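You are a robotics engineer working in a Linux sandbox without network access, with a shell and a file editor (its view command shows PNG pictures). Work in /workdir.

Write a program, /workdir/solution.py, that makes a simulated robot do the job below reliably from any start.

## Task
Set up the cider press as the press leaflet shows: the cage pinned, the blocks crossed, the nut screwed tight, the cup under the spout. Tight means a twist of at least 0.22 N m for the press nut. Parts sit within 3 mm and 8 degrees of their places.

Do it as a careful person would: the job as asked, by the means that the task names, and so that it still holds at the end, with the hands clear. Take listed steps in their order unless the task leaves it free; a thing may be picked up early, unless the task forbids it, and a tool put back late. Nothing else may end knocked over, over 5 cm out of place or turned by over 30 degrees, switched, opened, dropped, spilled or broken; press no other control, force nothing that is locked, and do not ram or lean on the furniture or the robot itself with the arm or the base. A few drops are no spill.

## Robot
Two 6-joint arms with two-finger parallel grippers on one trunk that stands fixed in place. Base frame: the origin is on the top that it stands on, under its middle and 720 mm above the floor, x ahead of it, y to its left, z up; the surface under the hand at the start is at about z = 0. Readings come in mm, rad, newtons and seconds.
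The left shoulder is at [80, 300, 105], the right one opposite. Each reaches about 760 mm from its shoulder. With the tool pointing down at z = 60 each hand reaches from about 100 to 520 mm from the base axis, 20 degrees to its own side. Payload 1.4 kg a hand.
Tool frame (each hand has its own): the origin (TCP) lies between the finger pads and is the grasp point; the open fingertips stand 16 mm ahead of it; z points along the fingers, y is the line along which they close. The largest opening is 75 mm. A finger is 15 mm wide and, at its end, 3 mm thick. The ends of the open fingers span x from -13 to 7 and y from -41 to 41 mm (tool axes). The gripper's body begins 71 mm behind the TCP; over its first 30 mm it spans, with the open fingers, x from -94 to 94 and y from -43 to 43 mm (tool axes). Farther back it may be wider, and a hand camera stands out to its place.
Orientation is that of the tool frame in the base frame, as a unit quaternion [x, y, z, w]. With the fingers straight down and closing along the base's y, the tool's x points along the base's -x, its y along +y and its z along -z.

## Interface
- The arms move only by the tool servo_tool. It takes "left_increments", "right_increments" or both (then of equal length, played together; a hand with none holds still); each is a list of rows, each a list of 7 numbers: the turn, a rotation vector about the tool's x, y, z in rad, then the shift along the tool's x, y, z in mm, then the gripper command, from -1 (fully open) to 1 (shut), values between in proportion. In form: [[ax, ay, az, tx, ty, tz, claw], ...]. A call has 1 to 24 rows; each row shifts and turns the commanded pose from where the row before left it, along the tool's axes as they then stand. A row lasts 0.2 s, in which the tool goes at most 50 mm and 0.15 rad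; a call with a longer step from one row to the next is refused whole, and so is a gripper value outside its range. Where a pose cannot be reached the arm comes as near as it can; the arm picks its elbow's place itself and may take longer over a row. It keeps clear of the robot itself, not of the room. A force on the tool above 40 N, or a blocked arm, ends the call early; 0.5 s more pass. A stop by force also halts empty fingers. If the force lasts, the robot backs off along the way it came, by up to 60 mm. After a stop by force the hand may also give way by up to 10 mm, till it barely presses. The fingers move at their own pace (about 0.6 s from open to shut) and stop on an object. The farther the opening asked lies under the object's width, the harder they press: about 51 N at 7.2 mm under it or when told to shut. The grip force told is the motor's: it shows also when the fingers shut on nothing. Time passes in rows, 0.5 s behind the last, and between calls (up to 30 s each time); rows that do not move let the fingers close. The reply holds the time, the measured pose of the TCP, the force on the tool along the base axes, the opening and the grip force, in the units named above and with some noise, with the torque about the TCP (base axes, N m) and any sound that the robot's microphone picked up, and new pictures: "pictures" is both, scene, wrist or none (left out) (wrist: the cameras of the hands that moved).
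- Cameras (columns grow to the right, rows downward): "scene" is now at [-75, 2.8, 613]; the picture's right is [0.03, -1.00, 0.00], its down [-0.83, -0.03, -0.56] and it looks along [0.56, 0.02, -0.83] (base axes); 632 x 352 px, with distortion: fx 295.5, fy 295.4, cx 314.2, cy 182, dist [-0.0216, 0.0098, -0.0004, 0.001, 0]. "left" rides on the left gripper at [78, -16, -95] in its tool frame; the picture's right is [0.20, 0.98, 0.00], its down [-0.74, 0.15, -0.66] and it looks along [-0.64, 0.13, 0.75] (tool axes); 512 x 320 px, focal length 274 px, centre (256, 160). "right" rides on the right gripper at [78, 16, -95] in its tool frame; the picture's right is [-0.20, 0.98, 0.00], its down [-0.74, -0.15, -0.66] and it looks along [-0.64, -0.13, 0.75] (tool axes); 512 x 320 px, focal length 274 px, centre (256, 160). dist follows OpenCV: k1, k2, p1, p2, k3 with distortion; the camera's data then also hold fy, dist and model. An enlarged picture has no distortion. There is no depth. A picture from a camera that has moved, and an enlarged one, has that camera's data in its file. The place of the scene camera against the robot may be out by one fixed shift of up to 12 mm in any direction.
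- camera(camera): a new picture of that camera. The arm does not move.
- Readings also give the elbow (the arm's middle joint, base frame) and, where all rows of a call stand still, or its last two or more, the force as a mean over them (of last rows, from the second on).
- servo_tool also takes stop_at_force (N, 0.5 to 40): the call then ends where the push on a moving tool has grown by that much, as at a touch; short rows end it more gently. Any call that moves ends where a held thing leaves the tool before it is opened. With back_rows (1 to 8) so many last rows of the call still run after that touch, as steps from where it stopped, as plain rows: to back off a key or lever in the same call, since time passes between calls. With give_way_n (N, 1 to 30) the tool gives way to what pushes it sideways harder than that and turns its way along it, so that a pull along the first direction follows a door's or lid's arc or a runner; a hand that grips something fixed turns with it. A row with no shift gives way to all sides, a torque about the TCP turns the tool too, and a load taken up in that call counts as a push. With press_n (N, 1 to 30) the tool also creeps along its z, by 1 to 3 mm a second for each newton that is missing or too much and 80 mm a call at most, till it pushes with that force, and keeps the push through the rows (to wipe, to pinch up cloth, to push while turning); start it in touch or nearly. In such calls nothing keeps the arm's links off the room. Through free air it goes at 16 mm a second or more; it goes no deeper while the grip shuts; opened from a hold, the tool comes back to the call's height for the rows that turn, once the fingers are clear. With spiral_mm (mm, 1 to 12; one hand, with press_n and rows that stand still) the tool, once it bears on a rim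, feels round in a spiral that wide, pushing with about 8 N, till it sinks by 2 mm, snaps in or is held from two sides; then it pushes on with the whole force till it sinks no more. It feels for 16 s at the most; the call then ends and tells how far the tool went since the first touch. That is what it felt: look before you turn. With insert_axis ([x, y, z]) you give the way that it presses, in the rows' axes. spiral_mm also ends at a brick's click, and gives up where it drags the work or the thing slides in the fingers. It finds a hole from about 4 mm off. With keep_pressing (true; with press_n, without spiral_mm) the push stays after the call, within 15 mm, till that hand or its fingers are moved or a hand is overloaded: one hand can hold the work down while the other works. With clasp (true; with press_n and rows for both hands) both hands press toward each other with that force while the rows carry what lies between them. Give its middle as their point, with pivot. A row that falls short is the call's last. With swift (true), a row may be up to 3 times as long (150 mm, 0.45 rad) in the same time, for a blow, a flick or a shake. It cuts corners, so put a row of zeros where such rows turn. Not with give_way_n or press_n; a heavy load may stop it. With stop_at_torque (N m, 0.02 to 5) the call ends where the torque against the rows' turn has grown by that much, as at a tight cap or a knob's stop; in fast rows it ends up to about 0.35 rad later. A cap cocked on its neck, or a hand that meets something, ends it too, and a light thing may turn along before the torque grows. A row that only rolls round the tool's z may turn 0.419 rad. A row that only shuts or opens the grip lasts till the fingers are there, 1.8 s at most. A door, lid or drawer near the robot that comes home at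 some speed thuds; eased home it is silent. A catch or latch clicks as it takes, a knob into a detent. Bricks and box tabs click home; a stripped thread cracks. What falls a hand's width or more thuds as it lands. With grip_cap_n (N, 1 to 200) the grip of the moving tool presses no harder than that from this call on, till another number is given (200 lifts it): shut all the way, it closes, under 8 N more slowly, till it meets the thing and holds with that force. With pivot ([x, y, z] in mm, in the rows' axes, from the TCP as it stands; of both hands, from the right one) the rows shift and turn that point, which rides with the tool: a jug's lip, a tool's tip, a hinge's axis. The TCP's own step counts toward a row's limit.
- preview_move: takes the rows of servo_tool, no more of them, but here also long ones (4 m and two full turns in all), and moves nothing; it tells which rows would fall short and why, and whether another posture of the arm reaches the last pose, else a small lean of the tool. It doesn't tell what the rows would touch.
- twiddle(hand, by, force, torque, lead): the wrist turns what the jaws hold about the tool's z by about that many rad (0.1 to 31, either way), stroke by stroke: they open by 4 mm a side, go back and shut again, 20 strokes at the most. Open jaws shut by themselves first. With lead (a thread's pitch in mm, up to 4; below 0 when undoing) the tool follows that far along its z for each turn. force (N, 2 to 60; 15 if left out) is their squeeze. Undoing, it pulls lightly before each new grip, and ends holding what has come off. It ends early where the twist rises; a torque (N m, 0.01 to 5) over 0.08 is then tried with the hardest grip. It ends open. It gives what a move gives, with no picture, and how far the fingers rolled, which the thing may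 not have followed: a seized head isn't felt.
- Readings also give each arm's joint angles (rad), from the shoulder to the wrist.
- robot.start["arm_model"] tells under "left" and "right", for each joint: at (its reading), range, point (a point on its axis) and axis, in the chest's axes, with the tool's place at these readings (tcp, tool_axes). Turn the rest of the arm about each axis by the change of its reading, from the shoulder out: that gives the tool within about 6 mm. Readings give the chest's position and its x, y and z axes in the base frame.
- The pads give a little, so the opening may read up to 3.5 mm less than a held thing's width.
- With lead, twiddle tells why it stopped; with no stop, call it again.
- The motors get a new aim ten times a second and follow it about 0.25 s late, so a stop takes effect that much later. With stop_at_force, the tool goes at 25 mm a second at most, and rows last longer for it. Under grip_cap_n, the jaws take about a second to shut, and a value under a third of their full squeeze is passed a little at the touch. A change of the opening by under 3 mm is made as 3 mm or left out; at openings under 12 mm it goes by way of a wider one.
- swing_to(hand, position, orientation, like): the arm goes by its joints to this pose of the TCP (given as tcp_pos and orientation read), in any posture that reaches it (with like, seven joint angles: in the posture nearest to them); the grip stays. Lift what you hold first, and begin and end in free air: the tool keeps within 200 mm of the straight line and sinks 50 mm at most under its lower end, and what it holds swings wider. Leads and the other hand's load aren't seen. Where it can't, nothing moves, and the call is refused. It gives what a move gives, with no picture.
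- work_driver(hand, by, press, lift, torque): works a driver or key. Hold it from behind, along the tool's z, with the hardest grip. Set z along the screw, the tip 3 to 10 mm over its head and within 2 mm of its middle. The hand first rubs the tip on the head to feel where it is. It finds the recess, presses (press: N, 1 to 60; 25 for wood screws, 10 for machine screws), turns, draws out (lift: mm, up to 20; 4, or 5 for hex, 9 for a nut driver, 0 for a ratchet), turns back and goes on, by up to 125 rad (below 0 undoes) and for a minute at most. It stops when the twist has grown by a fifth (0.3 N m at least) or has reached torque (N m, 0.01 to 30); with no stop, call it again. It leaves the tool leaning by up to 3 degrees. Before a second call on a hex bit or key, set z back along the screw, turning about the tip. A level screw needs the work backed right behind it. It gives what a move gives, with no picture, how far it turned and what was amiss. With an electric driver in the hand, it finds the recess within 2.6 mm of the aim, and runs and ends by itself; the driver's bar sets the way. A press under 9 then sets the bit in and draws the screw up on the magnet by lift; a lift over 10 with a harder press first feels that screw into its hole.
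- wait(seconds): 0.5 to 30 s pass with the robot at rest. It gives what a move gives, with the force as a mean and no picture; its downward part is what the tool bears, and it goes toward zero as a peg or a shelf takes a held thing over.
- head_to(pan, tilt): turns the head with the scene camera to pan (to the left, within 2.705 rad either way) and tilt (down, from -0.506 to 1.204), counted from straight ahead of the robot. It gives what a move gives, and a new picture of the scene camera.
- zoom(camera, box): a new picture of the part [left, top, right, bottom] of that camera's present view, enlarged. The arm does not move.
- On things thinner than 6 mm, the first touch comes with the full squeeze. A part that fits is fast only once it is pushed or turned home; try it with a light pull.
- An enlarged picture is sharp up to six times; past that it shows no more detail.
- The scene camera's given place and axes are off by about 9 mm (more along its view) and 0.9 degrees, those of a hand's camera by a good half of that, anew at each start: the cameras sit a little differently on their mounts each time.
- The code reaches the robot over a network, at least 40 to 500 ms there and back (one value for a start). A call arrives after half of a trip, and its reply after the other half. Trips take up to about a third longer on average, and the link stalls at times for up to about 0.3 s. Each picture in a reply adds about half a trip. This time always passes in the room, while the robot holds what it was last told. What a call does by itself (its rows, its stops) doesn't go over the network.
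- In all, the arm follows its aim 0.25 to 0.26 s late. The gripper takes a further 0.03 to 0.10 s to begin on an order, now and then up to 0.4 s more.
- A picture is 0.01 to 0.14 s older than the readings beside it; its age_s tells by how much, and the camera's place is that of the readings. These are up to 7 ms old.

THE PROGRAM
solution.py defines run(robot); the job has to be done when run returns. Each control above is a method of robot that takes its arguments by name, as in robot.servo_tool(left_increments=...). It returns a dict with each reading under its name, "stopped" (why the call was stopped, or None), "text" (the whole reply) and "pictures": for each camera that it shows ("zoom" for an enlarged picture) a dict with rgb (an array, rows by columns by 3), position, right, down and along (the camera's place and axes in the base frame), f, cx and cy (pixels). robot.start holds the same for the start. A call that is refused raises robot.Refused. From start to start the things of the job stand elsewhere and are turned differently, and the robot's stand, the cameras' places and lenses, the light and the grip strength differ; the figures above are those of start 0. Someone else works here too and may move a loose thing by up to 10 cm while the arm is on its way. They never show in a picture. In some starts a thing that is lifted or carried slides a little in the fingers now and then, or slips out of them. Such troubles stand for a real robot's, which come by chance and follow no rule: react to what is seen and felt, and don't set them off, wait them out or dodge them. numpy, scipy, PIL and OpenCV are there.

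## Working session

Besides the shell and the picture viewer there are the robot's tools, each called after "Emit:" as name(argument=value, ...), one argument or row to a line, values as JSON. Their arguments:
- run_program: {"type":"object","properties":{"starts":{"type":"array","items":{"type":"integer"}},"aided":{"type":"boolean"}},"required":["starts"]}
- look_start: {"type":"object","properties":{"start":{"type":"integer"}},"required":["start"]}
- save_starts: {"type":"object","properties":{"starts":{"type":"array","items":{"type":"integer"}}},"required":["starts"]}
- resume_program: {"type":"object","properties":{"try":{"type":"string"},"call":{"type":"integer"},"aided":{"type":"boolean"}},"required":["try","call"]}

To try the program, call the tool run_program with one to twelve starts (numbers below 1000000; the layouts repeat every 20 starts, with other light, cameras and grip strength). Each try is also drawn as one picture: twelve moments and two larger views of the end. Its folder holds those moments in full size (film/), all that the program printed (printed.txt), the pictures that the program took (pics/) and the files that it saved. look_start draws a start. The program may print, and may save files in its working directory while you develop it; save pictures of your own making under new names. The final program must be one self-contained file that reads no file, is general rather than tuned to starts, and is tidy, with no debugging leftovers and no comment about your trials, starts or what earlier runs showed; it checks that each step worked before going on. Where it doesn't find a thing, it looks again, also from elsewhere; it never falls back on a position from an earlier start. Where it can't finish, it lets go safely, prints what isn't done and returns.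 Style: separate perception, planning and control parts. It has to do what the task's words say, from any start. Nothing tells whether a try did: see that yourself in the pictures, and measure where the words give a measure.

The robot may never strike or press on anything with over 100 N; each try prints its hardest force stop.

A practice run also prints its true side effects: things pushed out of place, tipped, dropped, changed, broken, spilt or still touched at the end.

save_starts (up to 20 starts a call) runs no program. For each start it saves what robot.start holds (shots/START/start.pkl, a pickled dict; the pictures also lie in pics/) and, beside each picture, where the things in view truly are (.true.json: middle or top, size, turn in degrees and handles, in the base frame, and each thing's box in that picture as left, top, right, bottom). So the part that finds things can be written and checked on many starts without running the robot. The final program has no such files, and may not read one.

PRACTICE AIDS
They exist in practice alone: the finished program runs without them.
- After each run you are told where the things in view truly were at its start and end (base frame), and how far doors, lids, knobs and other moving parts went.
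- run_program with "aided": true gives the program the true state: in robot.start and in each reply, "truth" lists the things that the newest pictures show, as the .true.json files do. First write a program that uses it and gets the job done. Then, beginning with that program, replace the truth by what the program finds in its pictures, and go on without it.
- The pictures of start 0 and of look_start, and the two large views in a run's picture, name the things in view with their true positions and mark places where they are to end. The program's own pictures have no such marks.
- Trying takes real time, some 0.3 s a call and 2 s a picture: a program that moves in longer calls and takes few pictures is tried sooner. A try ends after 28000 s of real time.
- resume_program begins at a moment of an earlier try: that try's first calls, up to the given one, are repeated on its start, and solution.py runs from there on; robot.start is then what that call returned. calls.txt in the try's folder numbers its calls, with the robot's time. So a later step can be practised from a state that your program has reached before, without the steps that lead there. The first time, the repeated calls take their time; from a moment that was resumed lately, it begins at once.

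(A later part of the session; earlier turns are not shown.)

```bash
cd /workdir && cat src/j_job.py
```

```text
# ======================================================================================
# The job
# ======================================================================================

MOST_TRIES, MOST_TROUBLES, MOST_NUT_MOVES = 7, 16, 24


class Job:
    def __init__(self, robot):
        self.world = World(robot.start)
        self.watcher, self.planner, self.arms = Watcher(robot, self.world), Planner(self.world), Arms(robot, self.world)
        self.skills = Skills(self.world, self.watcher, self.planner, self.arms)
        self.steps, self.tight = leaflet_steps(), False

    # ---- finding things

    def begin(self):
        """Finds the things with the head; then each hand's camera looks at them, which ties the arms to the head."""
        world, watcher = self.world, self.watcher
        for hand in SIDE:
            watcher.calibrate(Picture(self.arms.readings["pictures"][hand], hand))
        self.skills.unfold()
        watcher.aim_head()
        watcher.survey()
        for hand in SIDE:
            own = [world.centre(t) for t in world.of_kind(*PARTS) if (world.centre(t)[1] > 0) == (hand == "left")]
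            views = [(np.median(own, axis=0), 370)] if own else []
            for point, distance in views + [(world.centre(press), 330) for press in world.of_kind(PRESS)]:
                picture = self.skills.look_from(hand, point, distance)
                if picture:
                    watcher.calibrate(picture)
                    watcher.observe(picture, most=10)
        self.look_round(PRESS, *PARTS)

    def look_round(self, *kinds):
        """While things of these kinds are missing, the hands look wherever the head does not see."""
        watcher, tried = self.watcher, []
        while set(kinds) & set(watcher.missing()) and len(tried) < 12:
            spots = np.array([p for p in watcher.unseen if all(norm(p - other) > 90 for other in tried)])
            if not len(spots):
                return
            point = spots[(np.linalg.norm(spots[:, None] - spots, axis=-1) < 110).sum(1).argmax()]
            tried.append(point)
            if picture := self.skills.look_from("left" if point[1] > 0 else "right", point):
                watcher.observe(picture)
                watcher.search(picture, (point[:2] - 150, point[:2] + 150))

    def look_for(self, kind):
        """Looks for things of a kind on the table, and also on the press if one has fallen."""
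        self.skills.park()
        self.watcher.survey()
        for press in self.world.of_kind(PRESS) if kind in self.watcher.fallen and kind in self.watcher.missing() else ():
            self.watcher.search_fall(self.world.centre(press))
        self.look_round(kind)

    def look_again(self, kind):
        """Looks for the things of a kind, and at each loose one from near by."""
        self.look_for(kind)
        for thing in self.loose(kind):
            centre = self.world.centre(thing)
            if picture := self.skills.look_from("left" if centre[1] > 0 else "right", centre, 280):
                self.watcher.observe(picture, [thing])

    def review(self):
        """With the arms out of the way, looks closely at the press and at all that is in place."""
        self.skills.park()
        things = [self.press()] + [thing for thing in map(self.occupant, self.steps) if thing]
        self.watcher.zoom_on(apply(self.world.pose(self.press()), [-30, 0, 110]), 130, things)
        for step in self.steps:
            thing = self.occupant(step)
            if thing and not thing.seated and step.kind not in (PIN, NUT):
                if abs(self.height(thing) - step.place[2, 3]) < 2.8 and tilt(self.world.pose(thing)) < 0.05:
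                    self.world.seat(thing, self.press(), step.place[2, 3])

    # ---- what is where

    def press(self):
        if not self.world.of_kind(PRESS):
            raise Trouble("the press is not found")
        return self.world.of_kind(PRESS)[0]

    def height(self, thing):
        return (inv(self.world.pose(self.press())) @ self.world.pose(thing))[2, 3]

    def goal(self, step):
        """A part's place. The second half and the pins go by the eyes that are there."""
        world, T = self.world, self.world.pose(self.press()) @ step.place
        if step.kind is HIGH_HALF and (low := self.occupant(self.steps[0])):
            return pose([*world.pose(low)[:2, 3], T[2, 3]], rz(heading(world.pose(low)) + np.pi))
        if step.kind is PIN and all(halves := [self.occupant(s) for s in self.steps[:2]]):
            eyes = [apply(world.pose(half), [side * step.place[0, 3], 0, 56]) for half, side in zip(halves, (1, -1))]
            return pose([*(0.35 * eyes[0] + 0.65 * eyes[1])[:2], T[2, 3]], T[:3, :3])
        return T

    def occupant(self, step):
        """The thing that is at a step's place, well or badly; None if there is none."""
        goal = self.world.pose(self.press()) @ step.place
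        for thing in self.world.of_kind(step.kind):
            sideways, upward, angle = step.misfit(self.world.pose(thing), goal)
            if not (thing.lost or thing.hand) and sideways < 16 and -14 < upward < 32 and angle < 0.6:
                return thing

    def loose(self, kind):
        placed = [self.occupant(step) for step in self.steps if step.kind is kind]
        return [thing for thing in self.world.of_kind(kind) if not thing.lost and thing not in placed]

    def in_place(self, step):
        """Tells whether a step is done. A part that has just been put down is held to closer limits than the task's."""
        thing = self.occupant(step)
        if not thing or step.kind is NUT:
            return bool(thing) and self.tight and abs(self.height(thing) - NUT_SEAT) < 3
        sideways, upward, angle = step.misfit(self.world.pose(thing), self.goal(step))
        share = 0.95 if step.kind in GUIDED or self.covers(step) else np.clip(0.45 + 0.15 * step.tries, 0.8 * step.passed, 0.95)
        fits = sideways < (5 if step.kind in GUIDED else 3 * share) and abs(upward) < 3 + 2 * step.passed and angle < 0.14 * share
        step.passed |= fits
        return fits

    def covers(self, step):
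        """The steps whose parts lie on top of this one's, the highest first."""
        return [other for other in reversed(self.steps) if other.lies_on(step) and self.occupant(other)]

    def locked(self, step):
        """The pins hold the cage, and the nut holds the stack."""
        holders = [s for s in self.steps if s.kind is (PIN if step.kind in HALVES else NUT if step.kind in STACKED else None)]
        return bool(holders) and all(map(self.occupant, holders))

    def next_step(self):
        """The first step that is not done. A part that lies about right is left so once its tries are spent."""
        for step in self.steps:
            if not (self.in_place(step) or self.locked(step) or (step.tries == MOST_TRIES and self.occupant(step))):
                return step

    def way(self, step):
        return step.way @ self.goal(step)[:3, :3].T

    def landmarks(self, step):
        """The press, and the parts that a step's part has to fit between."""
        kinds = HALVES + (LID,) if step.kind is LID else HALVES if step.kind in HALVES + (PIN,) else ()
        return [self.press(), *filter(None, (self.occupant(s) for s in self.steps if s.kind in kinds and s is not step))]

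    def site(self, step, thing, way=None, turned=None):
        return Site(self.planner, thing, lambda: self.goal(step), self.way(step) if way is None else way, RELEASE_ROOM,
                    turned or step.spins, self.landmarks(step))

    # ---- doing a step

    def plan(self, step):
        """The best way to bring a part to a step's place. One that lies on the press comes first."""
        world, planner, there = self.world, self.planner, self.occupant(step)
        picks = [planner.pick_site(there, self.way(step))] if there else map(planner.pick_site, self.loose(step.kind))
        plans = filter(None, (planner.transfer(pick, self.site(step, pick.thing)) for pick in picks))
        axis = world.pose(self.press())[:2, 3]
        return min(plans, key=lambda plan: plan.cost - 10 * (norm(world.centre(plan.thing)[:2] - axis) < 105), default=None)

    def pull_near(self, kind):
        for thing in self.loose(kind) if kind in (PLATE, WASHER) else ():
            if how := self.planner.drag(thing):
                self.skills.drag(thing, *how)

    def dare_more(self, _):
        self.planner.least_room = SCANT_ROOM

    def make_room(self):
        """Parts that lie so near the press that it would bar the hand once it is built up are moved away first."""
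        world, planner, press = self.world, self.planner, self.world.pose(self.press())
        for kind, step in {step.kind: step for step in self.steps[2:]}.items():
            ahead = [s.kind.shape.solids.at(press @ s.place) for s in self.steps[:self.steps.index(step)]]
            for thing in self.loose(kind):
                if norm((world.centre(thing) - press[:3, 3])[:2]) < 290 and not planner.taking(planner.pick_site(thing, ahead=ahead), 3.5):
                    if plan := planner.transfer(planner.pick_site(thing), self.site(step, thing), ahead):
                        self.skills.take(plan)
                        self.skills.put(planner.spot_site(thing, plan.spot, RELEASE_ROOM), surely=False)

    def bring(self, step):
        """Takes a part, anew from a spot on the table if no one grip will do, and puts it in its place."""
        skills = self.skills
        for _ in range(3):
            self.planner.least_room = USUAL_ROOM
            plan = self.plan(step)
            for remedy in (self.look_again, self.pull_near, self.dare_more, self.pull_near):
                if not plan:
                    remedy(step.kind)
                    plan = self.plan(step)
            if not plan:
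                raise Trouble(f"no {step.kind.name} is found within reach")
            skills.take(plan)
            if plan.spot is None:
                return skills.put(self.site(step, plan.thing))
            skills.put(self.planner.spot_site(plan.thing, plan.spot, RELEASE_ROOM), surely=False)
        raise Trouble(f"no grip on the {step.kind.name} suits its place")

    def take_up(self, thing, way):
        plan = self.planner.taking(self.planner.pick_site(thing, way))
        if not plan:
            raise Trouble(f"the fingers cannot get at the {thing.kind.name}")
        self.skills.take(plan)

    def adjust(self, step, thing):
        """Lifts a part a little and puts it right."""
        self.take_up(thing, [3 * UP])
        return self.skills.put(self.site(step, thing, [3 * UP], [step.nearest_spin(self.world.pose(thing), self.goal(step))]))

    def screw(self, step, nut):
        """Runs the nut down till about a turn is left, and does the rest in a grip, which does not push the press."""
        def turns_left():
            return (min(self.height(nut), THREAD_START - PITCH * nut.turns) - NUT_SEAT) / PITCH

        self.watcher.find_turn(nut, [self.watcher.scene_picture(self.world.centre(nut), 65)])
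        for _ in range(MOST_NUT_MOVES):
            if turns_left() > 1.5:
                self.skills.stir(nut, 2 * np.pi * min(turns_left() - 0.85, 3.0), self.landmarks(step))
            elif self.skills.stroke(nut, self.landmarks(step)):
                self.tight = True
                return
        raise Trouble("the nut does not seat")

    def do(self, step):
        thing = self.occupant(step)
        sideways, upward, angle = step.misfit(self.world.pose(thing), self.goal(step)) if thing else (np.inf,) * 3
        if step.kind is NUT and thing and (thing.turns or (sideways < 3 and upward < 3 and angle < 0.12)):
            return self.screw(step, thing)
        for other in self.covers(step):
            if cover := self.occupant(other):
                other.passed = False
                self.take_up(cover, self.way(other))
                self.skills.set_down(cover)
        near = sideways < 8 and abs(upward) < 3 and step.kind not in (PIN, NUT)
        if not (self.adjust(step, thing) if near else self.bring(step)):
            raise Trouble(f"{step.name} does not show in its place")

    def recover(self):
        """Gets the hands free and clear, and looks at everything anew."""
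        world, skills, watcher = self.world, self.skills, self.watcher
        for hand in SIDE:
            skills.withdraw(hand)
            if self.arms.load[hand]:
                skills.set_down(self.arms.load[hand])
        skills.park()
        world.jolt(1.0, 0.02)
        for thing in [thing for thing in world.things if thing.fallen]:
            world.things.remove(thing)
            watcher.fallen.add(thing.kind)
            watcher.search_fall(world.centre(thing))
        watcher.survey()

    def advance(self):
        """Does the first step that is not done. Tells whether there is more to do."""
        if not self.world.of_kind(PRESS):
            self.look_for(PRESS)
        self.review()
        step = self.next_step()
        if not step or step.tries == MOST_TRIES:
            return False
        if step is self.steps[0]:
            self.make_room()
        step.tries, step.passed = step.tries + 1, False
        self.do(step)
        return True

    def leave(self):
        """Lets go of whatever is still held, as low as the hand gets, and takes the hands clear."""
        for hand in SIDE:
            if self.arms.load[hand]:
                thing = self.arms.load[hand]
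                drop = apply(self.world.pose(thing), thing.shape.hull)[:, 2].min()
                self.arms.glide(hand, [shifted(self.world.tool(hand), -drop * UP)], SLOW, stop_at_force=8)
                self.arms.release(hand, self.arms.width[hand] + PICK_ROOM)
                self.skills.withdraw(hand)
        self.skills.park()

    def report(self):
        found = self.world.of_kind(PRESS)
        left = [step.name for step in self.steps if not (found and self.in_place(step))]
        print("Not done: " + ", ".join(left) + "." if left else "The press is set up.")

    def run(self):
        action, troubles = self.begin, 0
        while action and troubles < MOST_TROUBLES:
            try:
                action = None if action() is False else self.advance
            except Trouble as trouble:
                print(f"Trouble: {trouble}.")
                action, troubles = self.recover, troubles + 1
        try:
            self.leave()
        except Trouble as trouble:
            print(f"Trouble: {trouble}.")
        self.report()


def run(robot):
    Job(robot).run()
```

```bash
cd /workdir && export OMP_NUM_THREADS=1 OPENBLAS_NUM_THREADS=1 && cat src/i_skills.py && (timeout 300 python3 dev/perc.py 011_start20 84 132 2>&1 | tail -20)
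```

```text
# ======================================================================================
# Control: taking, putting and screwing, guided by the pictures
# ======================================================================================

SEATED_TWIST, MOST_TWIST = 0.25, 0.62  # N m; the readings hold up to about 0.2 of the joints' own friction
HUB_SQUEEZE = 46.0  # N; with this the pads slip round the nut's hub at about twice the twist that is asked


class Skills:
    def __init__(self, world, watcher, planner, arms):
        self.world, self.watcher, self.planner, self.arms = world, watcher, planner, arms
        self.origin = []  # the place on the table that the load came from, if it did
        self.source = (np.eye(4), False)  # the tool's pose when it took the load; whether that was a part of the press

    # ---- getting about

    def go(self, hand, q):
        other = next(h for h in SIDE if h != hand)
        for mover, goal in ((other, PARK), (hand, q)):
            if not self.planner.parked(mover) if goal is PARK else abs(self.world.joints(mover) - goal).max() > 0.01:
                self.arms.travel(mover, self.planner.route(mover, goal, self.arms.load[mover]))

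    def go_to(self, hand, T):
        q = inverse(hand, T)
        if joint_room(q) < 0:
            raise Trouble("a pose is out of reach")
        self.go(hand, q)

    def park(self):
        self.go("left", PARK)

    def unfold(self):
        """From the start, both arms go up and back, out of the head's view."""
        world, arms = self.world, self.arms
        for hand in SIDE:
            arms.follow(hand, [(shifted(world.read[hand], 70 * UP) @ pose(R=ry(-0.45)), FAST)])
            arms.travel(hand, [(world.joints(hand) + (PARK - world.joints(hand)) * n / 12, 1.0) for n in range(1, 13)])

    def withdraw(self, hand):
        """Takes a hand up from whatever it is at. A load that has hardly left its place stays there."""
        world, arms, thing = self.world, self.arms, self.arms.load[hand]
        if not self.planner.parked(hand):
            arms.relax(hand)
            if thing and arms.miss(hand, self.source[0], 1) < 9:
                arms.glide(hand, self.source[:1], SLOW)
                arms.release(hand, arms.width[hand] + RELEASE_ROOM)
                thing.fitted = self.source[1]
            elif not thing and arms.claw[hand] == 1 and world.gap[hand] > 3:
                arms.move_fingers(hand, world.gap[hand] + 10)
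            arms.travel(hand, [(raised(hand, world.joints(hand), height), 0.2) for height in (20, 40)])

    def back_off(self, hand, near):
        """Takes the fingers out by way of a near pose, to where the hand's camera sees what they have left."""
        hover = self.planner.hover_pose(hand, near, round(self.world.gap[hand]), self.planner.obstacles(hand))
        self.arms.glide(hand, [near, hover], 9)

    def look_from(self, hand, point, distance=330.0):
        """Brings a hand's camera to see a point and gives its picture; None if there is no such view."""
        q = self.planner.view(hand, np.array(point, float), distance)
        if q is not None:
            self.go(hand, q)
            return self.watcher.hand_picture(hand)

    def fail(self, hand, tool, why):
        """Gives up a move. The planner then prefers other poses of the tool, and the arm's place is checked anew."""
        self.planner.shunned.append((hand, tool))
        self.world.distrust(hand)
        raise Trouble(why)

    # ---- taking

    def grasp(self, hand, thing, grip, squeeze):
        """Brings the open fingers round a thing, looking on the way, and shuts them."""
        world, arms, name = self.world, self.arms, thing.kind.name
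        planned = world.pose(thing)

        def check_place():
            if thing.lost or norm((world.pose(thing) - planned)[:3, 3]) > 14:
                raise Trouble(f"the {name} is not where it was")

        if world.doubt(hand, inverse(hand, planned @ grip.tool)) > 4:
            if picture := self.look_from(hand, world.centre(thing), 260):
                self.watcher.observe(picture, [thing], most=8)
                check_place()
        wide = grip.opening(PICK_ROOM)
        arms.set_gap(hand, wide)
        self.go_to(hand, self.planner.hover_pose(hand, near_pose(world.pose(thing), grip), wide, self.planner.obstacles(hand)))
        self.watcher.look(hand, [thing])
        check_place()
        arms.glide(hand, [near_pose(world.pose(thing), grip)])
        shown = self.watcher.sees(hand, thing)
        check_place()
        T = world.pose(thing)
        if not shown:
            self.fail(hand, T @ grip.tool, f"the {name} does not show before the fingers")
        if self.planner.pick_site(thing, [10 * UP]).clearance(hand, grip, T) < -3.5:
            raise Trouble(f"there is no room for the fingers at the {name}")
        arrived = arms.settle(hand, near_pose(T, grip), 2.0, 25)
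        if not arrived or arms.glide(hand, [T @ grip.tool], SLOW, stop_at_force=TOUCH) or not arms.settle(hand, T @ grip.tool, 1.1):
            self.fail(hand, T @ grip.tool, f"the fingers did not get to the {name}")
        if not arms.shut(hand, grip, squeeze):
            self.fail(hand, T @ grip.tool, f"the fingers did not shut well on the {name}")

    def take(self, plan):
        world, arms, hand, thing = self.world, self.arms, plan.hand, plan.thing
        fitted = thing.fitted
        world.turn_frame(thing, plan.spin)
        self.grasp(hand, thing, plan.grip, CUP_SQUEEZE if thing.kind is CUP else FULL_SQUEEZE)
        self.origin, self.source = [] if fitted else [world.pose(thing)], (world.tool(hand), fitted)
        arms.take_load(hand, thing, plan.grip)
        way = [shifted(world.tool(hand), shift) for shift in reversed(plan.way)]
        if arms.glide(hand, way, 8, stop_at_force=30 if fitted else None) or norm((world.tool(hand) - way[-1])[:3, 3]) > 20:
            raise Trouble(f"the {thing.kind.name} does not come free")
        self.watcher.look(hand, [thing])

    def drag(self, thing, hand, tool, shift):
        """Pulls a thing along the table, with a fingertip in its hole."""
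        world, arms, planned = self.world, self.arms, self.world.centre(thing)
        arms.set_gap(hand, 0)
        self.go_to(hand, shifted(tool, 20 * UP))
        if not self.watcher.inspect(hand, thing) or norm(world.centre(thing) - planned) > 14:
            raise Trouble(f"the {thing.kind.name} is not where it was")
        tool = shifted(tool, world.centre(thing) - planned)
        arms.settle(hand, shifted(tool, 20 * UP), 1.0, 25)
        arms.glide(hand, [tool], SLOW)
        arms.settle(hand, tool, 0.8)
        first = world.tool(hand)
        arms.glide(hand, [shifted(first, -7 * UP), shifted(first, shift - 7 * UP)], SLOW, stop_at_force=TOUCH)
        T, gone = world.pose(thing), (world.tool(hand) - first)[:3, 3] * [1, 1, 0]
        world.turn_frame(thing, inv(T) @ shifted(T, gone))
        world.loosen(thing, 4, 0.15)
        self.back_off(hand, shifted(world.tool(hand), 30 * UP))
        if not self.watcher.inspect(hand, thing):
            raise Trouble(f"the {thing.kind.name} did not follow the finger")

    # ---- putting

    def carrying(self, site, spin, shift):
        """The tool's pose that has the load at a site but for a shift, by the latest estimate."""
        return shifted(site.goal() @ spin, shift) @ self.arms.grip(site.thing.hand).tool

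    def align(self, site, target, within, most):
        """Looks and corrects until the load is at a target, which moves with the estimate. Tells whether it got there."""
        thing, hand = site.thing, site.thing.hand
        for _ in range(3):
            self.watcher.inspect(hand, thing, site.landmarks)
            small = self.arms.miss(hand, target()) < within + 1.2
            if not self.arms.settle(hand, target(), within, most):
                return False
            if small:
                break
        return True

    def descend(self, site, spin, surely):
        """Carries the load along a site's way. Tells how many of the way's points it has reached."""
        hand = site.thing.hand
        for n, shift in enumerate(site.way):
            target = functools.partial(self.carrying, site, spin, shift)
            precise = n > 0 and norm(shift[:2]) < 14 and (n < 2 or shift[2] < 17)
            if n > 0 and self.arms.glide(hand, [target()], SLOW, stop_at_force=TOUCH):
                return n
            if not self.align(site, target, 0.85 if precise else 1.6, 9 if n else 30):
                return n
            if surely:
                self.check_load(site, site.goal() @ spin)
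        return len(site.way)

    def land(self, site, spin, exactly):
        """Sets the load on its ground. Pushed along there it would drag that too, so it is put right by small hops.
        Tells whether it is down."""
        world, arms, thing, hand = self.world, self.arms, site.thing, site.thing.hand
        target = functools.partial(self.carrying, site, spin, site.way[-1] * [1, 1, 0] + 0.3 * UP)
        arms.glide(hand, [target()], SLOW, stop_at_force=TOUCH)
        for n in range(3):
            arms.hand_over(hand)
            self.watcher.inspect(hand, thing, site.landmarks)
            if arms.above(hand, target()) > 1.6:
                arms.glide(hand, [shifted(world.tool(hand), -min(arms.above(hand, target()), 6) * UP)], SLOW, bear=False)
            if arms.above(hand, target()) > 3.2:
                return False
            if not exactly or arms.miss(hand, target(), 0) < 1.1 + 0.25 * n:
                break
            level = shifted(target(), arms.above(hand, target()) * UP)
            arms.glide(hand, [shifted(world.tool(hand), 5 * UP), shifted(level, 5 * UP), level], CREEP)
        return True

    def lower(self, site, surely=True):
        """Brings the load down at a site. Where it meets something it backs out and tries again; if it need not go
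        surely to its place, it stays where it meets the ground."""
        world, arms, thing, hand = self.world, self.arms, site.thing, site.thing.hand
        index = site.best(hand, arms.grip(hand), -3.5)[1]
        if index is None:
            raise Trouble(f"the {thing.kind.name} cannot be put down as it is held")
        spin = site.spins[index]
        if arms.miss(hand, self.carrying(site, spin, site.way[0])) > 12:
            self.go_to(hand, self.carrying(site, spin, site.way[0]))
        for _ in range(3):
            world.loosen(thing, 1.0, 0.03)
            reached = self.descend(site, spin, surely)
            if reached == len(site.way) and (self.land(site, spin, surely and thing.kind not in GUIDED) or not surely):
                return
            world.jolt(0.5, 0.005)
            arms.relax(hand)
            arms.glide(hand, [self.carrying(site, spin, shift) for shift in site.way[max(reached - 1, 0)::-1]], 8)
        self.fail(hand, self.carrying(site, spin, 0 * UP), f"the {thing.kind.name} does not go into its place")

    def check_load(self, site, T):
        thing, hand = site.thing, site.thing.hand
        for mark in site.landmarks:
            if mark.lost or (mark.kind is PRESS and mark.misses > 1):
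                raise Trouble(f"the {mark.kind.name} is not where it was")
        if thing.misses > 3 or site.clearance(hand, self.arms.grip(hand), T) < -4.5:
            raise Trouble(f"the {thing.kind.name} has slid in the fingers")

    def let_go(self, site):
        world, arms, thing, hand = self.world, self.arms, site.thing, site.thing.hand
        grip, T = arms.grip(hand), world.pose(thing)
        arms.release(hand, site.opening(hand, grip, T))
        thing.fitted = bool(site.landmarks) and thing.kind is not CUP
        self.back_off(hand, near_pose(T, grip))
        for neighbour in site.landmarks[1:]:
            world.loosen(neighbour, 0.6)
        return self.watcher.inspect(hand, thing, site.landmarks)

    def put(self, site, surely=True):
        """Puts the load down at a site. Tells whether it shows there afterwards."""
        self.lower(site, surely)
        return self.let_go(site)

    def set_down(self, thing):
        """Puts the load back where it came from, or else on a free spot."""
        site = self.planner.aside(thing, self.arms.grip(thing.hand), self.origin)
        self.origin = []
        if not site:
            raise Trouble(f"there is no spot for the {thing.kind.name}")
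        self.put(site, surely=False)

    # ---- screwing

    def note_turn(self, nut, angle, doubt):
        """Takes in that the nut has been turned clockwise."""
        nut.turns += angle / (2 * np.pi)
        self.world.turn_frame(nut, pose([0, 0, -PITCH * angle / (2 * np.pi)], rz(-angle)))
        self.world.loosen(nut, 0.2 + 0.06 * angle, [0.005, 0.005, doubt])
        self.world.jolt(0.4, 0.01)

    def stir(self, nut, angle, landmarks):
        """Runs the loose nut down its thread: one fingertip goes round and pushes a wing."""
        world, arms, (hand, R) = self.world, self.arms, self.planner.stir(nut)
        arms.set_gap(hand, 0)
        self.go_to(hand, shifted(stirring(world.pose(nut), R, heading(world.pose(nut)) + np.pi / 2), 28 * UP))
        self.find_nut(hand, nut, landmarks)
        T = world.pose(nut)
        circle = [shifted(stirring(T, R, heading(T) + np.pi / 2 - a), -UP * PITCH * a / (2 * np.pi))
                  for a in np.linspace(0, angle + 1.3, round(6 * angle) + 8)]
        arms.settle(hand, shifted(circle[0], 28 * UP), 1.5, 90)
        if arms.glide(hand, circle[:1], SLOW, stop_at_force=TOUCH) or not arms.settle(hand, circle[0], 1.5):
            raise Trouble("the fingertip did not get between the nut's wings")
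        self.note_turn(nut, angle, 0.3)
        if arms.glide(hand, circle[1:] + circle[-2:-5:-1], 9):
            raise Trouble("the fingertip was stopped on its way round")
        self.back_off(hand, shifted(circle[-4], 26 * UP))
        self.find_nut(hand, nut, landmarks)

    def stroke(self, nut, landmarks):
        """Turns the nut by its hub as far as the arm goes. Where the twist rises it goes on slowly, until the nut stays
        behind while the pads slip round it. Tells whether it is tight."""
        world, arms, (hand, grip, spin, angle) = self.world, self.arms, self.planner.stroke(nut)
        world.turn_frame(nut, spin)
        self.grasp(hand, nut, grip, HUB_SQUEEZE)
        first, twists = world.tool(hand), [0.0]

        def turned():
            return -wrap(heading(world.tool(hand) @ inv(first)) + angle / 2) + angle / 2

        def turn(by, pace, **options):
            axis, T = pose(world.pose(nut)[:3, 3]), world.tool(hand)
            arc = [axis @ pose([0, 0, -PITCH * a / (2 * np.pi)], rz(-a)) @ inv(axis) @ T for a in np.linspace(0, by, round(8 * by) + 2)]
            return arms.glide(hand, arc[1:], pace, **options)

        if turn(angle, TURNING, stop_at_torque=SEATED_TWIST) or arms.twist(hand) > SEATED_TWIST:
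            while len(twists) < 15 and twists[-1] < MOST_TWIST and turned() < angle + 0.05:
                turn(0.03, SLOW)
                twists.append(arms.twist(hand))
        self.note_turn(nut, turned(), 0.05)
        unslipped = heading(world.pose(nut))
        arms.move_fingers(hand, grip.opening(PICK_ROOM))
        self.back_off(hand, shifted(world.tool(hand), 28 * UP))
        shown = self.find_nut(hand, nut, landmarks)
        slip = wrap(2 * (heading(world.pose(nut)) - unslipped)) / 2
        return max(twists) > MOST_TWIST or (shown and max(twists) > 0.3 and 0.16 < slip < 0.7)

    def find_nut(self, hand, nut, landmarks):
        """Looks how the nut stands after it has been turned. Tells whether it shows."""
        pictures = [self.watcher.hand_picture(hand), self.watcher.scene_picture(self.world.centre(nut), 65)]
        self.watcher.find_turn(nut, pictures)
        return any([nut in self.watcher.observe(picture, [*landmarks, nut]) for picture in pictures])
0 no thing for calibrate
0 no thing for calibrate
94 s pres (-1.3 -2.4 0.5) t0/0 doubt 2.2 3.3
96 l low- (-1.6 -2.5 -0.9) t0/0 doubt 1.4 3.3
98 l low- (-1.6 -2.3 -0.9) t0/0 doubt 1.4 3.3
105 l low-*? (-7.6 10.6 -1.9) t1/1 doubt 1.4 3.3
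107 l pres (-1.6 -2.3 0.5) t0/0 | low-*? (-11.2 8.4 -0.9) t0/1 doubt 1.4 3.3
108 s pres (-1.6 -2.3 0.5) t0/0 | low-* (-0.5 -3.2 -1.1) t1/1 doubt 1.3 3.3
112 l pres (-1.6 -2.3 0.5) t0/0 | low-* (-1.6 -3.1 0.1) t0/0 doubt 1.3 3.3
113 s pres (-1.5 -2.3 0.5) t0/0 | low-* (-1.2 -2.9 0.2) t0/0 doubt 1.3 3.3
115 l pres (-1.5 -2.3 0.5) t0/0 | low-* (-1.1 -2.4 1.0) t0/0 doubt 1.3 3.3
116 s pres (-1.5 -2.3 0.5) t0/0 | low-* (-1.0 -2.3 0.9) t0/0 doubt 1.3 3.3
118 l pres (-1.3 -2.3 0.5) t0/0 | low-* (-2.2 -3.2 -0.1) t1/1 doubt 1.3 3.3
119 s pres (-1.3 -2.3 0.5) t0/0 | low-* (-1.9 -3.1 0.0) t1/1 doubt 1.3 3.3
121 l pres (-1.2 -2.3 0.5) t0/0 | low-* (-1.9 -2.4 -0.2) t1/1 doubt 1.3 3.3
122 s pres (-1.2 -2.3 0.5) t0/0 | low-* (-0.9 -1.8 0.7) t1/0 doubt 1.3 3.3
126 l pres (-1.3 -2.3 0.5) t0/0 | low-* (-1.5 -2.2 -0.1) t0/0 doubt 1.3 3.3
127 s pres (-1.3 -2.3 0.5) t0/0 | low-* (-1.5 -2.2 -0.2) t0/0 doubt 1.3 3.3
131 l pres (-1.3 -2.3 0.5) t0/0 | low- (-1.7 -1.8 -0.1) t0/0 doubt 1.3 3.3
132 s pres (-1.3 -2.3 0.5) t0/0 | low- (-1.6 -2.1 -0.2) t0/0 doubt 1.3 3.3
```

```bash
cd /workdir && cat src/h_control.py src/f_watch.py
```

```text
# ======================================================================================
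# Control: moving the arms and the fingers
# ======================================================================================

FAST, CARRY, TURNING, STEADY, SLOW, CREEP = 44.0, 32.0, 26.0, 12.0, 5.0, 1.8  # mm a row; 330 mm count as one rad
MOST_ROWS = 24
TOUCH, CUP_SQUEEZE, FULL_SQUEEZE = 18.0, 18.0, 200.0  # N
MOST_STRAIN = 13.0  # mm; friction alone holds the tool back by less
PAD_CORNERS = PAD + np.array([[20, 0, 0], [-20, 0, 0], [0, 25, 0], [0, -25, 0]])


def row_time(A, B, pace):
    twist = twist_between(A, B)
    return max(norm(twist[:3]), 330 * norm(twist[3:])) / pace


def paced(start, legs):
    """Poses a row apart, through legs (pose, pace), starting and ending gently. Also gives the legs left over."""
    poses, times = [start], [0.0]
    while legs and times[-1] < MOST_ROWS - 6:
        T, pace = legs[0]
        time, left = row_time(poses[-1], T, pace), MOST_ROWS - 4 - times[-1]
        poses.append(T if time <= left else moved(poses[-1], twist_between(poses[-1], T) * left / time))
        times.append(times[-1] + min(time, left) + 1e-9)
        legs = legs[1:] if time <= left else legs
    ramp = min(2.5, times[-1] / 2)
    middles = np.arange(math.ceil(times[-1] + ramp + 0.2)) + 0.5
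    speeds = np.minimum(np.minimum(middles, middles[::-1]), max(ramp, 0.5))
    at = np.interp(np.cumsum(speeds) / speeds.sum() * times[-1], times, np.arange(len(times))).clip(max=len(times) - 1 - 1e-9)
    return [moved(poses[int(a)], twist_between(poses[int(a)], poses[int(a) + 1]) * (a % 1)) for a in at], legs


class Arms:
    def __init__(self, robot, world):
        self.robot, self.world, self.readings = robot, world, robot.start
        self.claw = {hand: -1.0 for hand in SIDE}
        self.load = {hand: None for hand in SIDE}
        self.width = {hand: 0.0 for hand in SIDE}
        self.borne = {hand: (0.0, PAD) for hand in SIDE}  # the weight that the command allows for, and where it hangs
        self.aim = dict(world.read)  # where the tool would be if nothing had held it back since it went through free air

    def play(self, hand, poses, bear=True, **options):
        """Sends the arm from the first pose through the others, one a row. Tells whether it was stopped."""
        thing, first = self.load[hand], braced(hand, poses[0], *self.borne[hand])
        middle = apply(self.world.filter.value[thing], thing.shape.centre) if thing else PAD
        self.borne[hand] = (thing.kind.weight if thing and bear else 0.0, middle)
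        self.aim[hand] = self.aim[hand] @ inv(poses[0]) @ poses[-1]
        poses = [first] + [braced(hand, T, *self.borne[hand]) for T in poses[1:]]
        twists = [twist_between(A, B) for A, B in zip(poses, poses[1:])]
        rows = [[*map(float, twist[3:]), *map(float, twist[:3]), self.claw[hand]] for twist in twists]
        try:
            self.readings = self.robot.servo_tool(**{hand + "_increments": rows}, **options)
        except self.robot.Refused as refusal:
            raise Trouble(f"a move was refused ({refusal})")
        self.world.take(self.readings)
        width, stopped = self.width[hand], self.readings["stopped"] or ""
        if stopped:
            self.aim[hand] = self.world.read[hand]
        if thing and ("left the tool" in stopped or self.world.gap[hand] < max(width - 7, width / 2)):
            self.unload(hand)
            thing.fallen = True
            raise Trouble(f"the {thing.kind.name} slipped out of the fingers")
        return bool(stopped)

    def follow(self, hand, legs, **options):
        """Moves the tool through legs (pose as the arm reads it, pace). Tells whether it was stopped."""
        poses = [self.world.read[hand]]
        while legs:
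            start = poses[-1]
            poses, legs = paced(start, legs)
            if self.play(hand, [start] + poses, **options):
                return True
        return False

    def travel(self, hand, route):
        top, world = CARRY if self.load[hand] else FAST, self.world
        legs = [(forward(hand, world.joints_to_read(hand, q).clip(JOINT_LOW + 0.04, JOINT_HIGH - 0.04)),
                 np.clip(top * room, STEADY, top)) for q, room in route]
        stopped = self.follow(hand, legs)
        self.aim[hand] = world.read[hand]
        if stopped or (legs and norm((world.read[hand] - legs[-1][0])[:3, 3]) > 30):
            raise Trouble("the arm was stopped on its way")

    def strain(self, hand):
        """How far the tool is held back, sideways or downward."""
        return norm(np.minimum((self.aim[hand] - self.world.read[hand])[:3, 3], [np.inf, np.inf, 0]))

    def relax(self, hand):
        """Takes back what the arm presses against something."""
        if self.strain(hand) > MOST_STRAIN / 2:
            self.play(hand, [self.aim[hand]] + paced(self.aim[hand], [(self.world.read[hand], STEADY)])[0])
            self.aim[hand] = self.world.read[hand]

    def glide(self, hand, poses, pace=STEADY, **options):
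        """Moves the tool straight through true poses. Tells whether it was stopped."""
        return self.follow(hand, [(self.world.pose_to_read(hand, T), pace) for T in poses], **options)

    def offsets(self, hand, T):
        """How the corners of the load, or else of the pads, are shifted from where this tool pose has them."""
        thing = self.load[hand]
        points = apply(self.world.filter.value[thing], thing.shape.hull) if thing else PAD_CORNERS
        return apply(self.world.tool(hand), points) - apply(T, points)

    def miss(self, hand, T, height=0.5):
        """The usual size of those shifts; height counts by the given share."""
        return math.sqrt(((self.offsets(hand, T) * [1, 1, height]) ** 2).sum(1).mean())

    def above(self, hand, T):
        return self.offsets(hand, T)[:, 2].mean()

    def settle(self, hand, T, within, most=9.0):
        """The joints are soft, so what is left of a move is made up for; in all by `most`, in case something is in
        the way. Tells whether the tool has about got there."""
        for n in range(4):
            tool = self.world.tool(hand)
            better = moved(tool, twist_between(tool, T) * (0.75 if n else 1.0))
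            most -= norm(np.minimum((better - tool)[:3, 3], [np.inf, np.inf, 0]))
            if self.miss(hand, T) <= within + 0.15 * n or most < 0 or self.strain(hand) > MOST_STRAIN:
                break
            self.glide(hand, [better], SLOW)
        return self.miss(hand, T) < within + 2

    def twist(self, hand):
        """The twist that the hand reads against turning clockwise, about the upright through its pads."""
        lever = self.world.read[hand][:3, :3] @ PAD / 1000
        return (self.readings[hand + "_wrist_torque"] - np.cross(lever, self.readings[hand + "_ft_force"]))[2]

    def set_gap(self, hand, gap):
        self.claw[hand] = float(np.clip(1 - gap / 37.5, -1, 1))

    def move_fingers(self, hand, gap, **options):
        self.set_gap(hand, gap)
        self.play(hand, [self.world.read[hand]] * 2, **options)

    def shut(self, hand, grip, squeeze):
        """Shuts the fingers. Tells whether they stop as far apart as the grip has it."""
        self.move_fingers(hand, 0, grip_cap_n=squeeze)
        return -5 < self.world.gap[hand] - grip.width < 3.5

    def take_load(self, hand, thing, grip):
        self.world.attach(thing, hand, grip.tool)
        self.load[hand], self.width[hand] = thing, grip.width

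    def grip(self, hand):
        """How the hand holds its load now."""
        return Grip(inv(self.world.filter.value[self.load[hand]]), self.width[hand])

    def unload(self, hand):
        self.world.detach(self.load[hand])
        self.load[hand] = None

    def hand_over(self, hand):
        """Lets the ground take over the load's weight."""
        if self.borne[hand][0]:
            self.play(hand, [self.world.read[hand]] * 3, bear=False)

    def release(self, hand, gap):
        self.hand_over(hand)
        self.unload(hand)
        self.move_fingers(hand, gap)


# ======================================================================================
# Perception: taking pictures, following known things and finding missing ones
# ======================================================================================

TABLE = ((60, -580), (660, 580))
SPOTS = np.array([[x, y, 15.0] for x in range(100, 600, 40) for y in range(-540, 541, 40)])
MODEL_ERROR = {LEAFLET: 3.0, CAGE_BOARD: 1.2, BLOCK_BOARD: 2.5, CUP: 0.4}
GOOD_MATCH, SURE_FIND, LIKELY_FIND = 0.42, 0.64, 0.48


class Watcher:
    def __init__(self, robot, world):
        self.robot, self.world = robot, world
        self.scene = robot.start["pictures"]["scene"]
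        self.unseen, self.fallen = SPOTS, set()

    # ---- pictures

    def aim_head(self):
        self.scene = self.robot.head_to(pan=0.0, tilt=1.0)["pictures"]["scene"]

    def zoom(self, middle, half_width):
        height, width = self.scene["rgb"].shape[:2]
        half = np.array([1, height / width]) * min(half_width, width / 2)
        middle = np.clip(middle, half, [width, height] - half)
        return self.robot.zoom(camera="scene", box=[float(v) for v in (*(middle - half), *(middle + half))])["pictures"]["zoom"]

    def scene_picture(self, point, radius):
        """An enlarged view of a ball round a point."""
        view = Picture(self.scene, "scene")
        middle, depth = view.project(self.world.eye(view), point)
        return Picture(self.zoom(middle, max(1.8 * radius * view.f / depth, view.width / 12)), "scene")

    def table_picture(self):
        height, width = self.scene["rgb"].shape[:2]
        middle, f = np.array([width, height]) / 2, self.scene["f"]
        spots = [(u * wide, v) for v, wide in ((-0.3, 0.85), (0.13, 1)) for u in (-0.68, 0.68, 0)]
        return merged_picture([self.zoom(middle, width / 2)] + [self.zoom(middle + f * np.array(s), 0.44 * f) for s in spots])

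    def hand_picture(self, hand):
        picture = Picture(self.robot.camera(camera=hand)["pictures"][hand], hand)
        self.world.take_picture(picture)
        return picture

    def robot_blockers(self, picture):
        world, own = self.world, picture.camera
        if own == "scene":
            return [(world.robot_solids(), 2 + max(world.doubt(hand) for hand in SIDE) / 2)]
        return [(fingers_shape(world.gap[own]).solids.at(world.tool(own)), 1.5),
                (world.robot_solids([hand for hand in SIDE if hand != own]), 6)]

    # ---- following known things

    def calibrate(self, picture):
        """The fingers in a hand's own picture tell how the camera sits on the hand."""
        world, hand = self.world, picture.camera
        eye, tool = world.eye(picture), world.tool(hand)
        terms = [((hand, "mount"), -adjoint(inv(tool) @ eye))]
        fit = Fit(fingers_shape(world.gap[hand]), tool, picture, eye, world.filter.spread(terms) + variances(0.3, 0.002))
        if fit.match > GOOD_MATCH:
            world.measure(terms, fit, picture, 0.3)

    def observe(self, picture, focus=(), most=5):
        """Corrects the estimate by a picture. Returns the things that it clearly shows; marks those that it lacks."""
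        world, robot = self.world, self.robot_blockers(picture)
        eye, size = world.eye(picture), {}
        for thing in (thing for thing in world.things if not thing.lost):
            pixels, depth = picture.project(eye, apply(world.pose(thing), thing.shape.skin[::5]))
            inside = pixels[picture.holds(pixels) & (depth > 20)]
            if len(inside) > 2 and thing.kind is not LEAFLET:
                size[thing] = np.ptp(inside, axis=0).sum() / (4 if thing.kind in BOARDS else 1)
        others = sorted((thing for thing in size if thing not in focus and size[thing] > 45), key=lambda t: -size[t])
        chosen = others[:max(most - len(focus), 2)] + [thing for thing in focus if thing in size]
        self.register(picture, [thing for thing in size if not thing.hand], robot)
        return [thing for thing in sorted(chosen, key=lambda t: (t in focus and not t.fitted, -size[t]))
                if self.follow(thing, picture, robot + self.neighbours(thing, size), thing in focus)]

    def neighbours(self, thing, things):
        return [(Solids.joined([self.world.solids(t) for t in things if t is not thing and not t.lost] + [STAND]), -0.3)]

    def register(self, picture, things, blockers):
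        """Where the eye's place is still in doubt, all things in view are first matched as one."""
        world, eye = self.world, self.world.eye(picture)
        if not things:
            return
        anchor = min(things, key=lambda thing: norm(world.centre(thing) - apply(eye, [0, 0, 200])))
        T, terms = world.pose(anchor), world.seen_terms(anchor, picture)
        cov = world.filter.spread(terms)
        if np.trace(about(-anchor.shape.centre, cov)[:3, :3]) > 7 ** 2:
            group = Group([(thing.shape, inv(T) @ world.pose(thing)) for thing in things])
            fit = Fit(group, T, picture, eye, cov, blockers)
            if fit.match > 0.25:
                world.measure(terms, fit, picture, 1.5)

    def follow(self, thing, picture, blockers, closely):
        """Fits one thing; one that is watched closely is also sought a little way off. Tells whether it shows."""
        world = self.world
        if thing.kind in PARTS:
            world.loosen(thing, 0.15)
        T, eye, terms = world.pose(thing), world.eye(picture), world.seen_terms(thing, picture)
        cov = world.filter.spread(terms) + world.slack(thing, 0.5)
        fit = Fit(thing.shape, T, picture, eye, cov, blockers)
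        samples = fit.samples
        if len(samples) < 16:
            return False
        share = len(samples) / samples.in_view * samples.framed
        for wider in ((3, 0.12), (8, 0.3)) if thing.hand else ((4, None),):
            if closely and thing.kind in PARTS and share > 0.2 and fit.match < 0.62:
                again = Fit(thing.shape, T, picture, eye, cov + world.slack(thing, *wider), blockers)
                if again.match > max(fit.match + 0.1 + 0.05 * thing.fitted, 0.5):
                    thing.seated = False
                    world.loosen(thing, *wider)
                    fit = again
        if thing.kind.colour and not (thing.hand or thing.fitted or thing.kind.colour(*fit.samples.tint(picture))):
            fit.match *= 0.65
        thing.share = share
        if share > 0.3 and fit.match < 0.25:
            thing.misses += 1
            if thing.kind in PARTS and not (thing.hand or thing.turns):
                thing.lost |= share > 0.4 and (fit.match < 0.15 or not thing.fitted)
        if fit.match < GOOD_MATCH - 0.08 * (thing.kind not in PARTS) or (not closely and len(samples) < 30 and share < 0.6):
            return False
        world.measure(terms, fit, picture, MODEL_ERROR.get(thing.kind, 0.25))
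        thing.misses = 0
        if closely and share > 0.65:
            self.count_staves(thing, picture, blockers)
        return True

    def count_staves(self, thing, picture, blockers):
        """A cage half looks much the same when it is turned by a stave; its eyes tell which is right."""
        if thing.kind in HALVES and picture.camera == "scene":
            world, T, eye = self.world, self.world.pose(thing), self.world.eye(picture)
            fits = [Fit(thing.shape, T @ pose(R=rz(n * np.pi / 9)), picture, eye, world.slack(thing, 1.5), blockers, shifts=False)
                    for n in (0, 1, -1)]
            scores = [fit.match + 0.2 * mark_shows(thing.kind, fit.pose, picture, eye, blockers) for fit in fits]
            if max(scores) > scores[0] + 0.05:
                world.turn_frame(thing, inv(T) @ fits[np.argmax(scores)].pose)
                world.loosen(thing, 1.5)

    def look(self, hand, focus=()):
        return self.observe(self.hand_picture(hand), focus)

    def zoom_on(self, point, radius, focus=()):
        return self.observe(self.scene_picture(point, radius), focus)

    def sees(self, hand, thing):
        """Tells whether a hand's camera shows a thing where it is believed to be. If the arm's place is well known,
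        the head's camera may stand in."""
        return thing in self.look(hand, [thing]) or (
            self.world.doubt(hand) < 2.5 and thing in self.zoom_on(self.world.centre(thing), thing.shape.radius + 25, [thing]))

    def inspect(self, hand, thing, landmarks=()):
        """Looks at a thing from two sides, with a hand and with the head. Tells whether either shows it."""
        focus = [*landmarks, thing]
        return thing in self.look(hand, focus) + self.zoom_on(self.world.centre(thing), thing.shape.radius + 25, focus)

    def find_turn(self, thing, pictures):
        """Finds how a thing with two folds has been turned about its axis. A picture counts by how much of it it shows."""
        world, T, cov = self.world, self.world.pose(thing), variances([1.5, 1.5, 2], [0.02, 0.02, 0.12])
        fits, votes = [], []
        for picture in pictures:
            blockers = self.robot_blockers(picture) + self.neighbours(thing, world.things)
            fits.append([Fit(thing.shape, T @ pose(R=rz(a)), picture, world.eye(picture), cov, blockers, shifts=False)
                         for a in np.arange(16) * np.pi / 16])
            scores, shares = np.array([(fit.score, fit.seen * fit.samples.framed) for fit in fits[-1]]).T
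            votes.append((scores - np.average(scores, weights=shares + 1e-6)) * shares)
        angle = np.sum(votes, axis=0).argmax()
        best = fits[np.argmax(votes, axis=0)[angle]][angle]
        if best.match > GOOD_MATCH and best.seen * best.samples.framed > 0.3:
            world.turn_frame(thing, pose(R=rz(heading(inv(T) @ best.pose))))
            world.loosen(thing, 0.2, [0, 0, 0.06])

    # ---- finding missing things

    def missing(self):
        return [kind for kind in KINDS if len(self.world.of_kind(kind)) < kind.count]

    def survey(self):
        """Checks all known things in a picture of the whole table and searches it for the others."""
        world, picture = self.world, self.table_picture()
        world.things = [thing for thing in world.things if thing.fitted or not thing.lost]
        for thing in world.things:
            thing.lost, thing.share = False, 0.0
        shown = self.observe(picture, world.things)
        gone = [thing for thing in world.of_kind(*PARTS) if thing.lost or (thing.share > 0.4 and not thing.fitted)]
        gone += [press for press in world.of_kind(PRESS) if press.misses > 2]
        gone = [thing for thing in gone if not (thing in shown or thing.hand)]
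        self.fallen |= {thing.kind for thing in gone if thing.fitted}
        world.things = [thing for thing in world.things if thing not in gone]
        self.unseen = SPOTS
        self.search(picture, TABLE)

    def search_fall(self, point):
        """Looks round a place over which something has fallen; by the press it may lie on top of other things."""
        by_press = any(norm((self.world.pose(press)[:3, 3] - point)[:2]) < 170 for press in self.world.of_kind(PRESS))
        self.search(self.scene_picture(point * [1, 1, 0] + 50 * UP, 140), (point[:2] - 150, point[:2] + 150),
                    (0, 50, 110, 155) if by_press else (0,))

    def search(self, picture, box, floors=(0,)):
        world, eye, robot = self.world, self.world.eye(picture), self.robot_blockers(picture)
        finder = Finder(picture, eye, box, robot + [(world.solids(thing), -0.3) for thing in world.things
                                                    if thing.kind not in BOARDS], floors)
        found = []
        for kinds, least, tilted in ((KINDS[:-2], SURE_FIND, False), (KINDS, LIKELY_FIND, True)):
            for kind in kinds:
                while kind in self.missing() and (thing := self.find(finder, kind, least, tilted)):
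                    found.append(thing)
        for thing in sorted(found, key=lambda t: t.kind in PARTS):
            if len(floors) == 1 or all(norm((world.centre(thing) - world.pose(p)[:3, 3])[:2]) > 110 for p in world.of_kind(PRESS)):
                world.rest(thing)
        spots = self.unseen
        covered = ~picture.holds(picture.project(eye, spots)[0], 25) | ((spots[:, :2] < box[0]) | (spots[:, :2] > box[1])).any(1)
        for solids, margin in finder.blockers:
            covered |= solids.hide(spots, eye[:3, 3], margin + 10)
        taken = Solids.joined([STAND] + [world.solids(thing) for thing in world.of_kind(PRESS, LEAFLET)]).top_under(spots) > 0
        self.unseen = spots[covered & ~taken]

    def find(self, finder, kind, least, tilted):
        world, picture = self.world, finder.picture
        known = [world.centre(thing) for thing in world.of_kind(kind)]
        fit = finder.best(kind, known, tilted or kind in self.fallen, kind in self.fallen)
        if fit.evidence < least:
            return None
        if kind in HALVES and all(half in self.missing() for half in HALVES):
            kind = max(HALVES, key=lambda half: finder.mark(half, fit.pose))
        thing = world.add(kind, world.eye(picture) @ inv(finder.eye) @ fit.pose)
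        fit.drive = fit.drive - fit.information @ fit.twist
        world.measure(world.seen_terms(thing, picture), fit, picture, MODEL_ERROR.get(kind, 0.25))
        self.count_staves(thing, picture, finder.blockers)
        if kind not in BOARDS:
            finder.explain(kind.shape.solids.at(finder.eye @ inv(world.eye(picture)) @ world.pose(thing)))
        return thing
```

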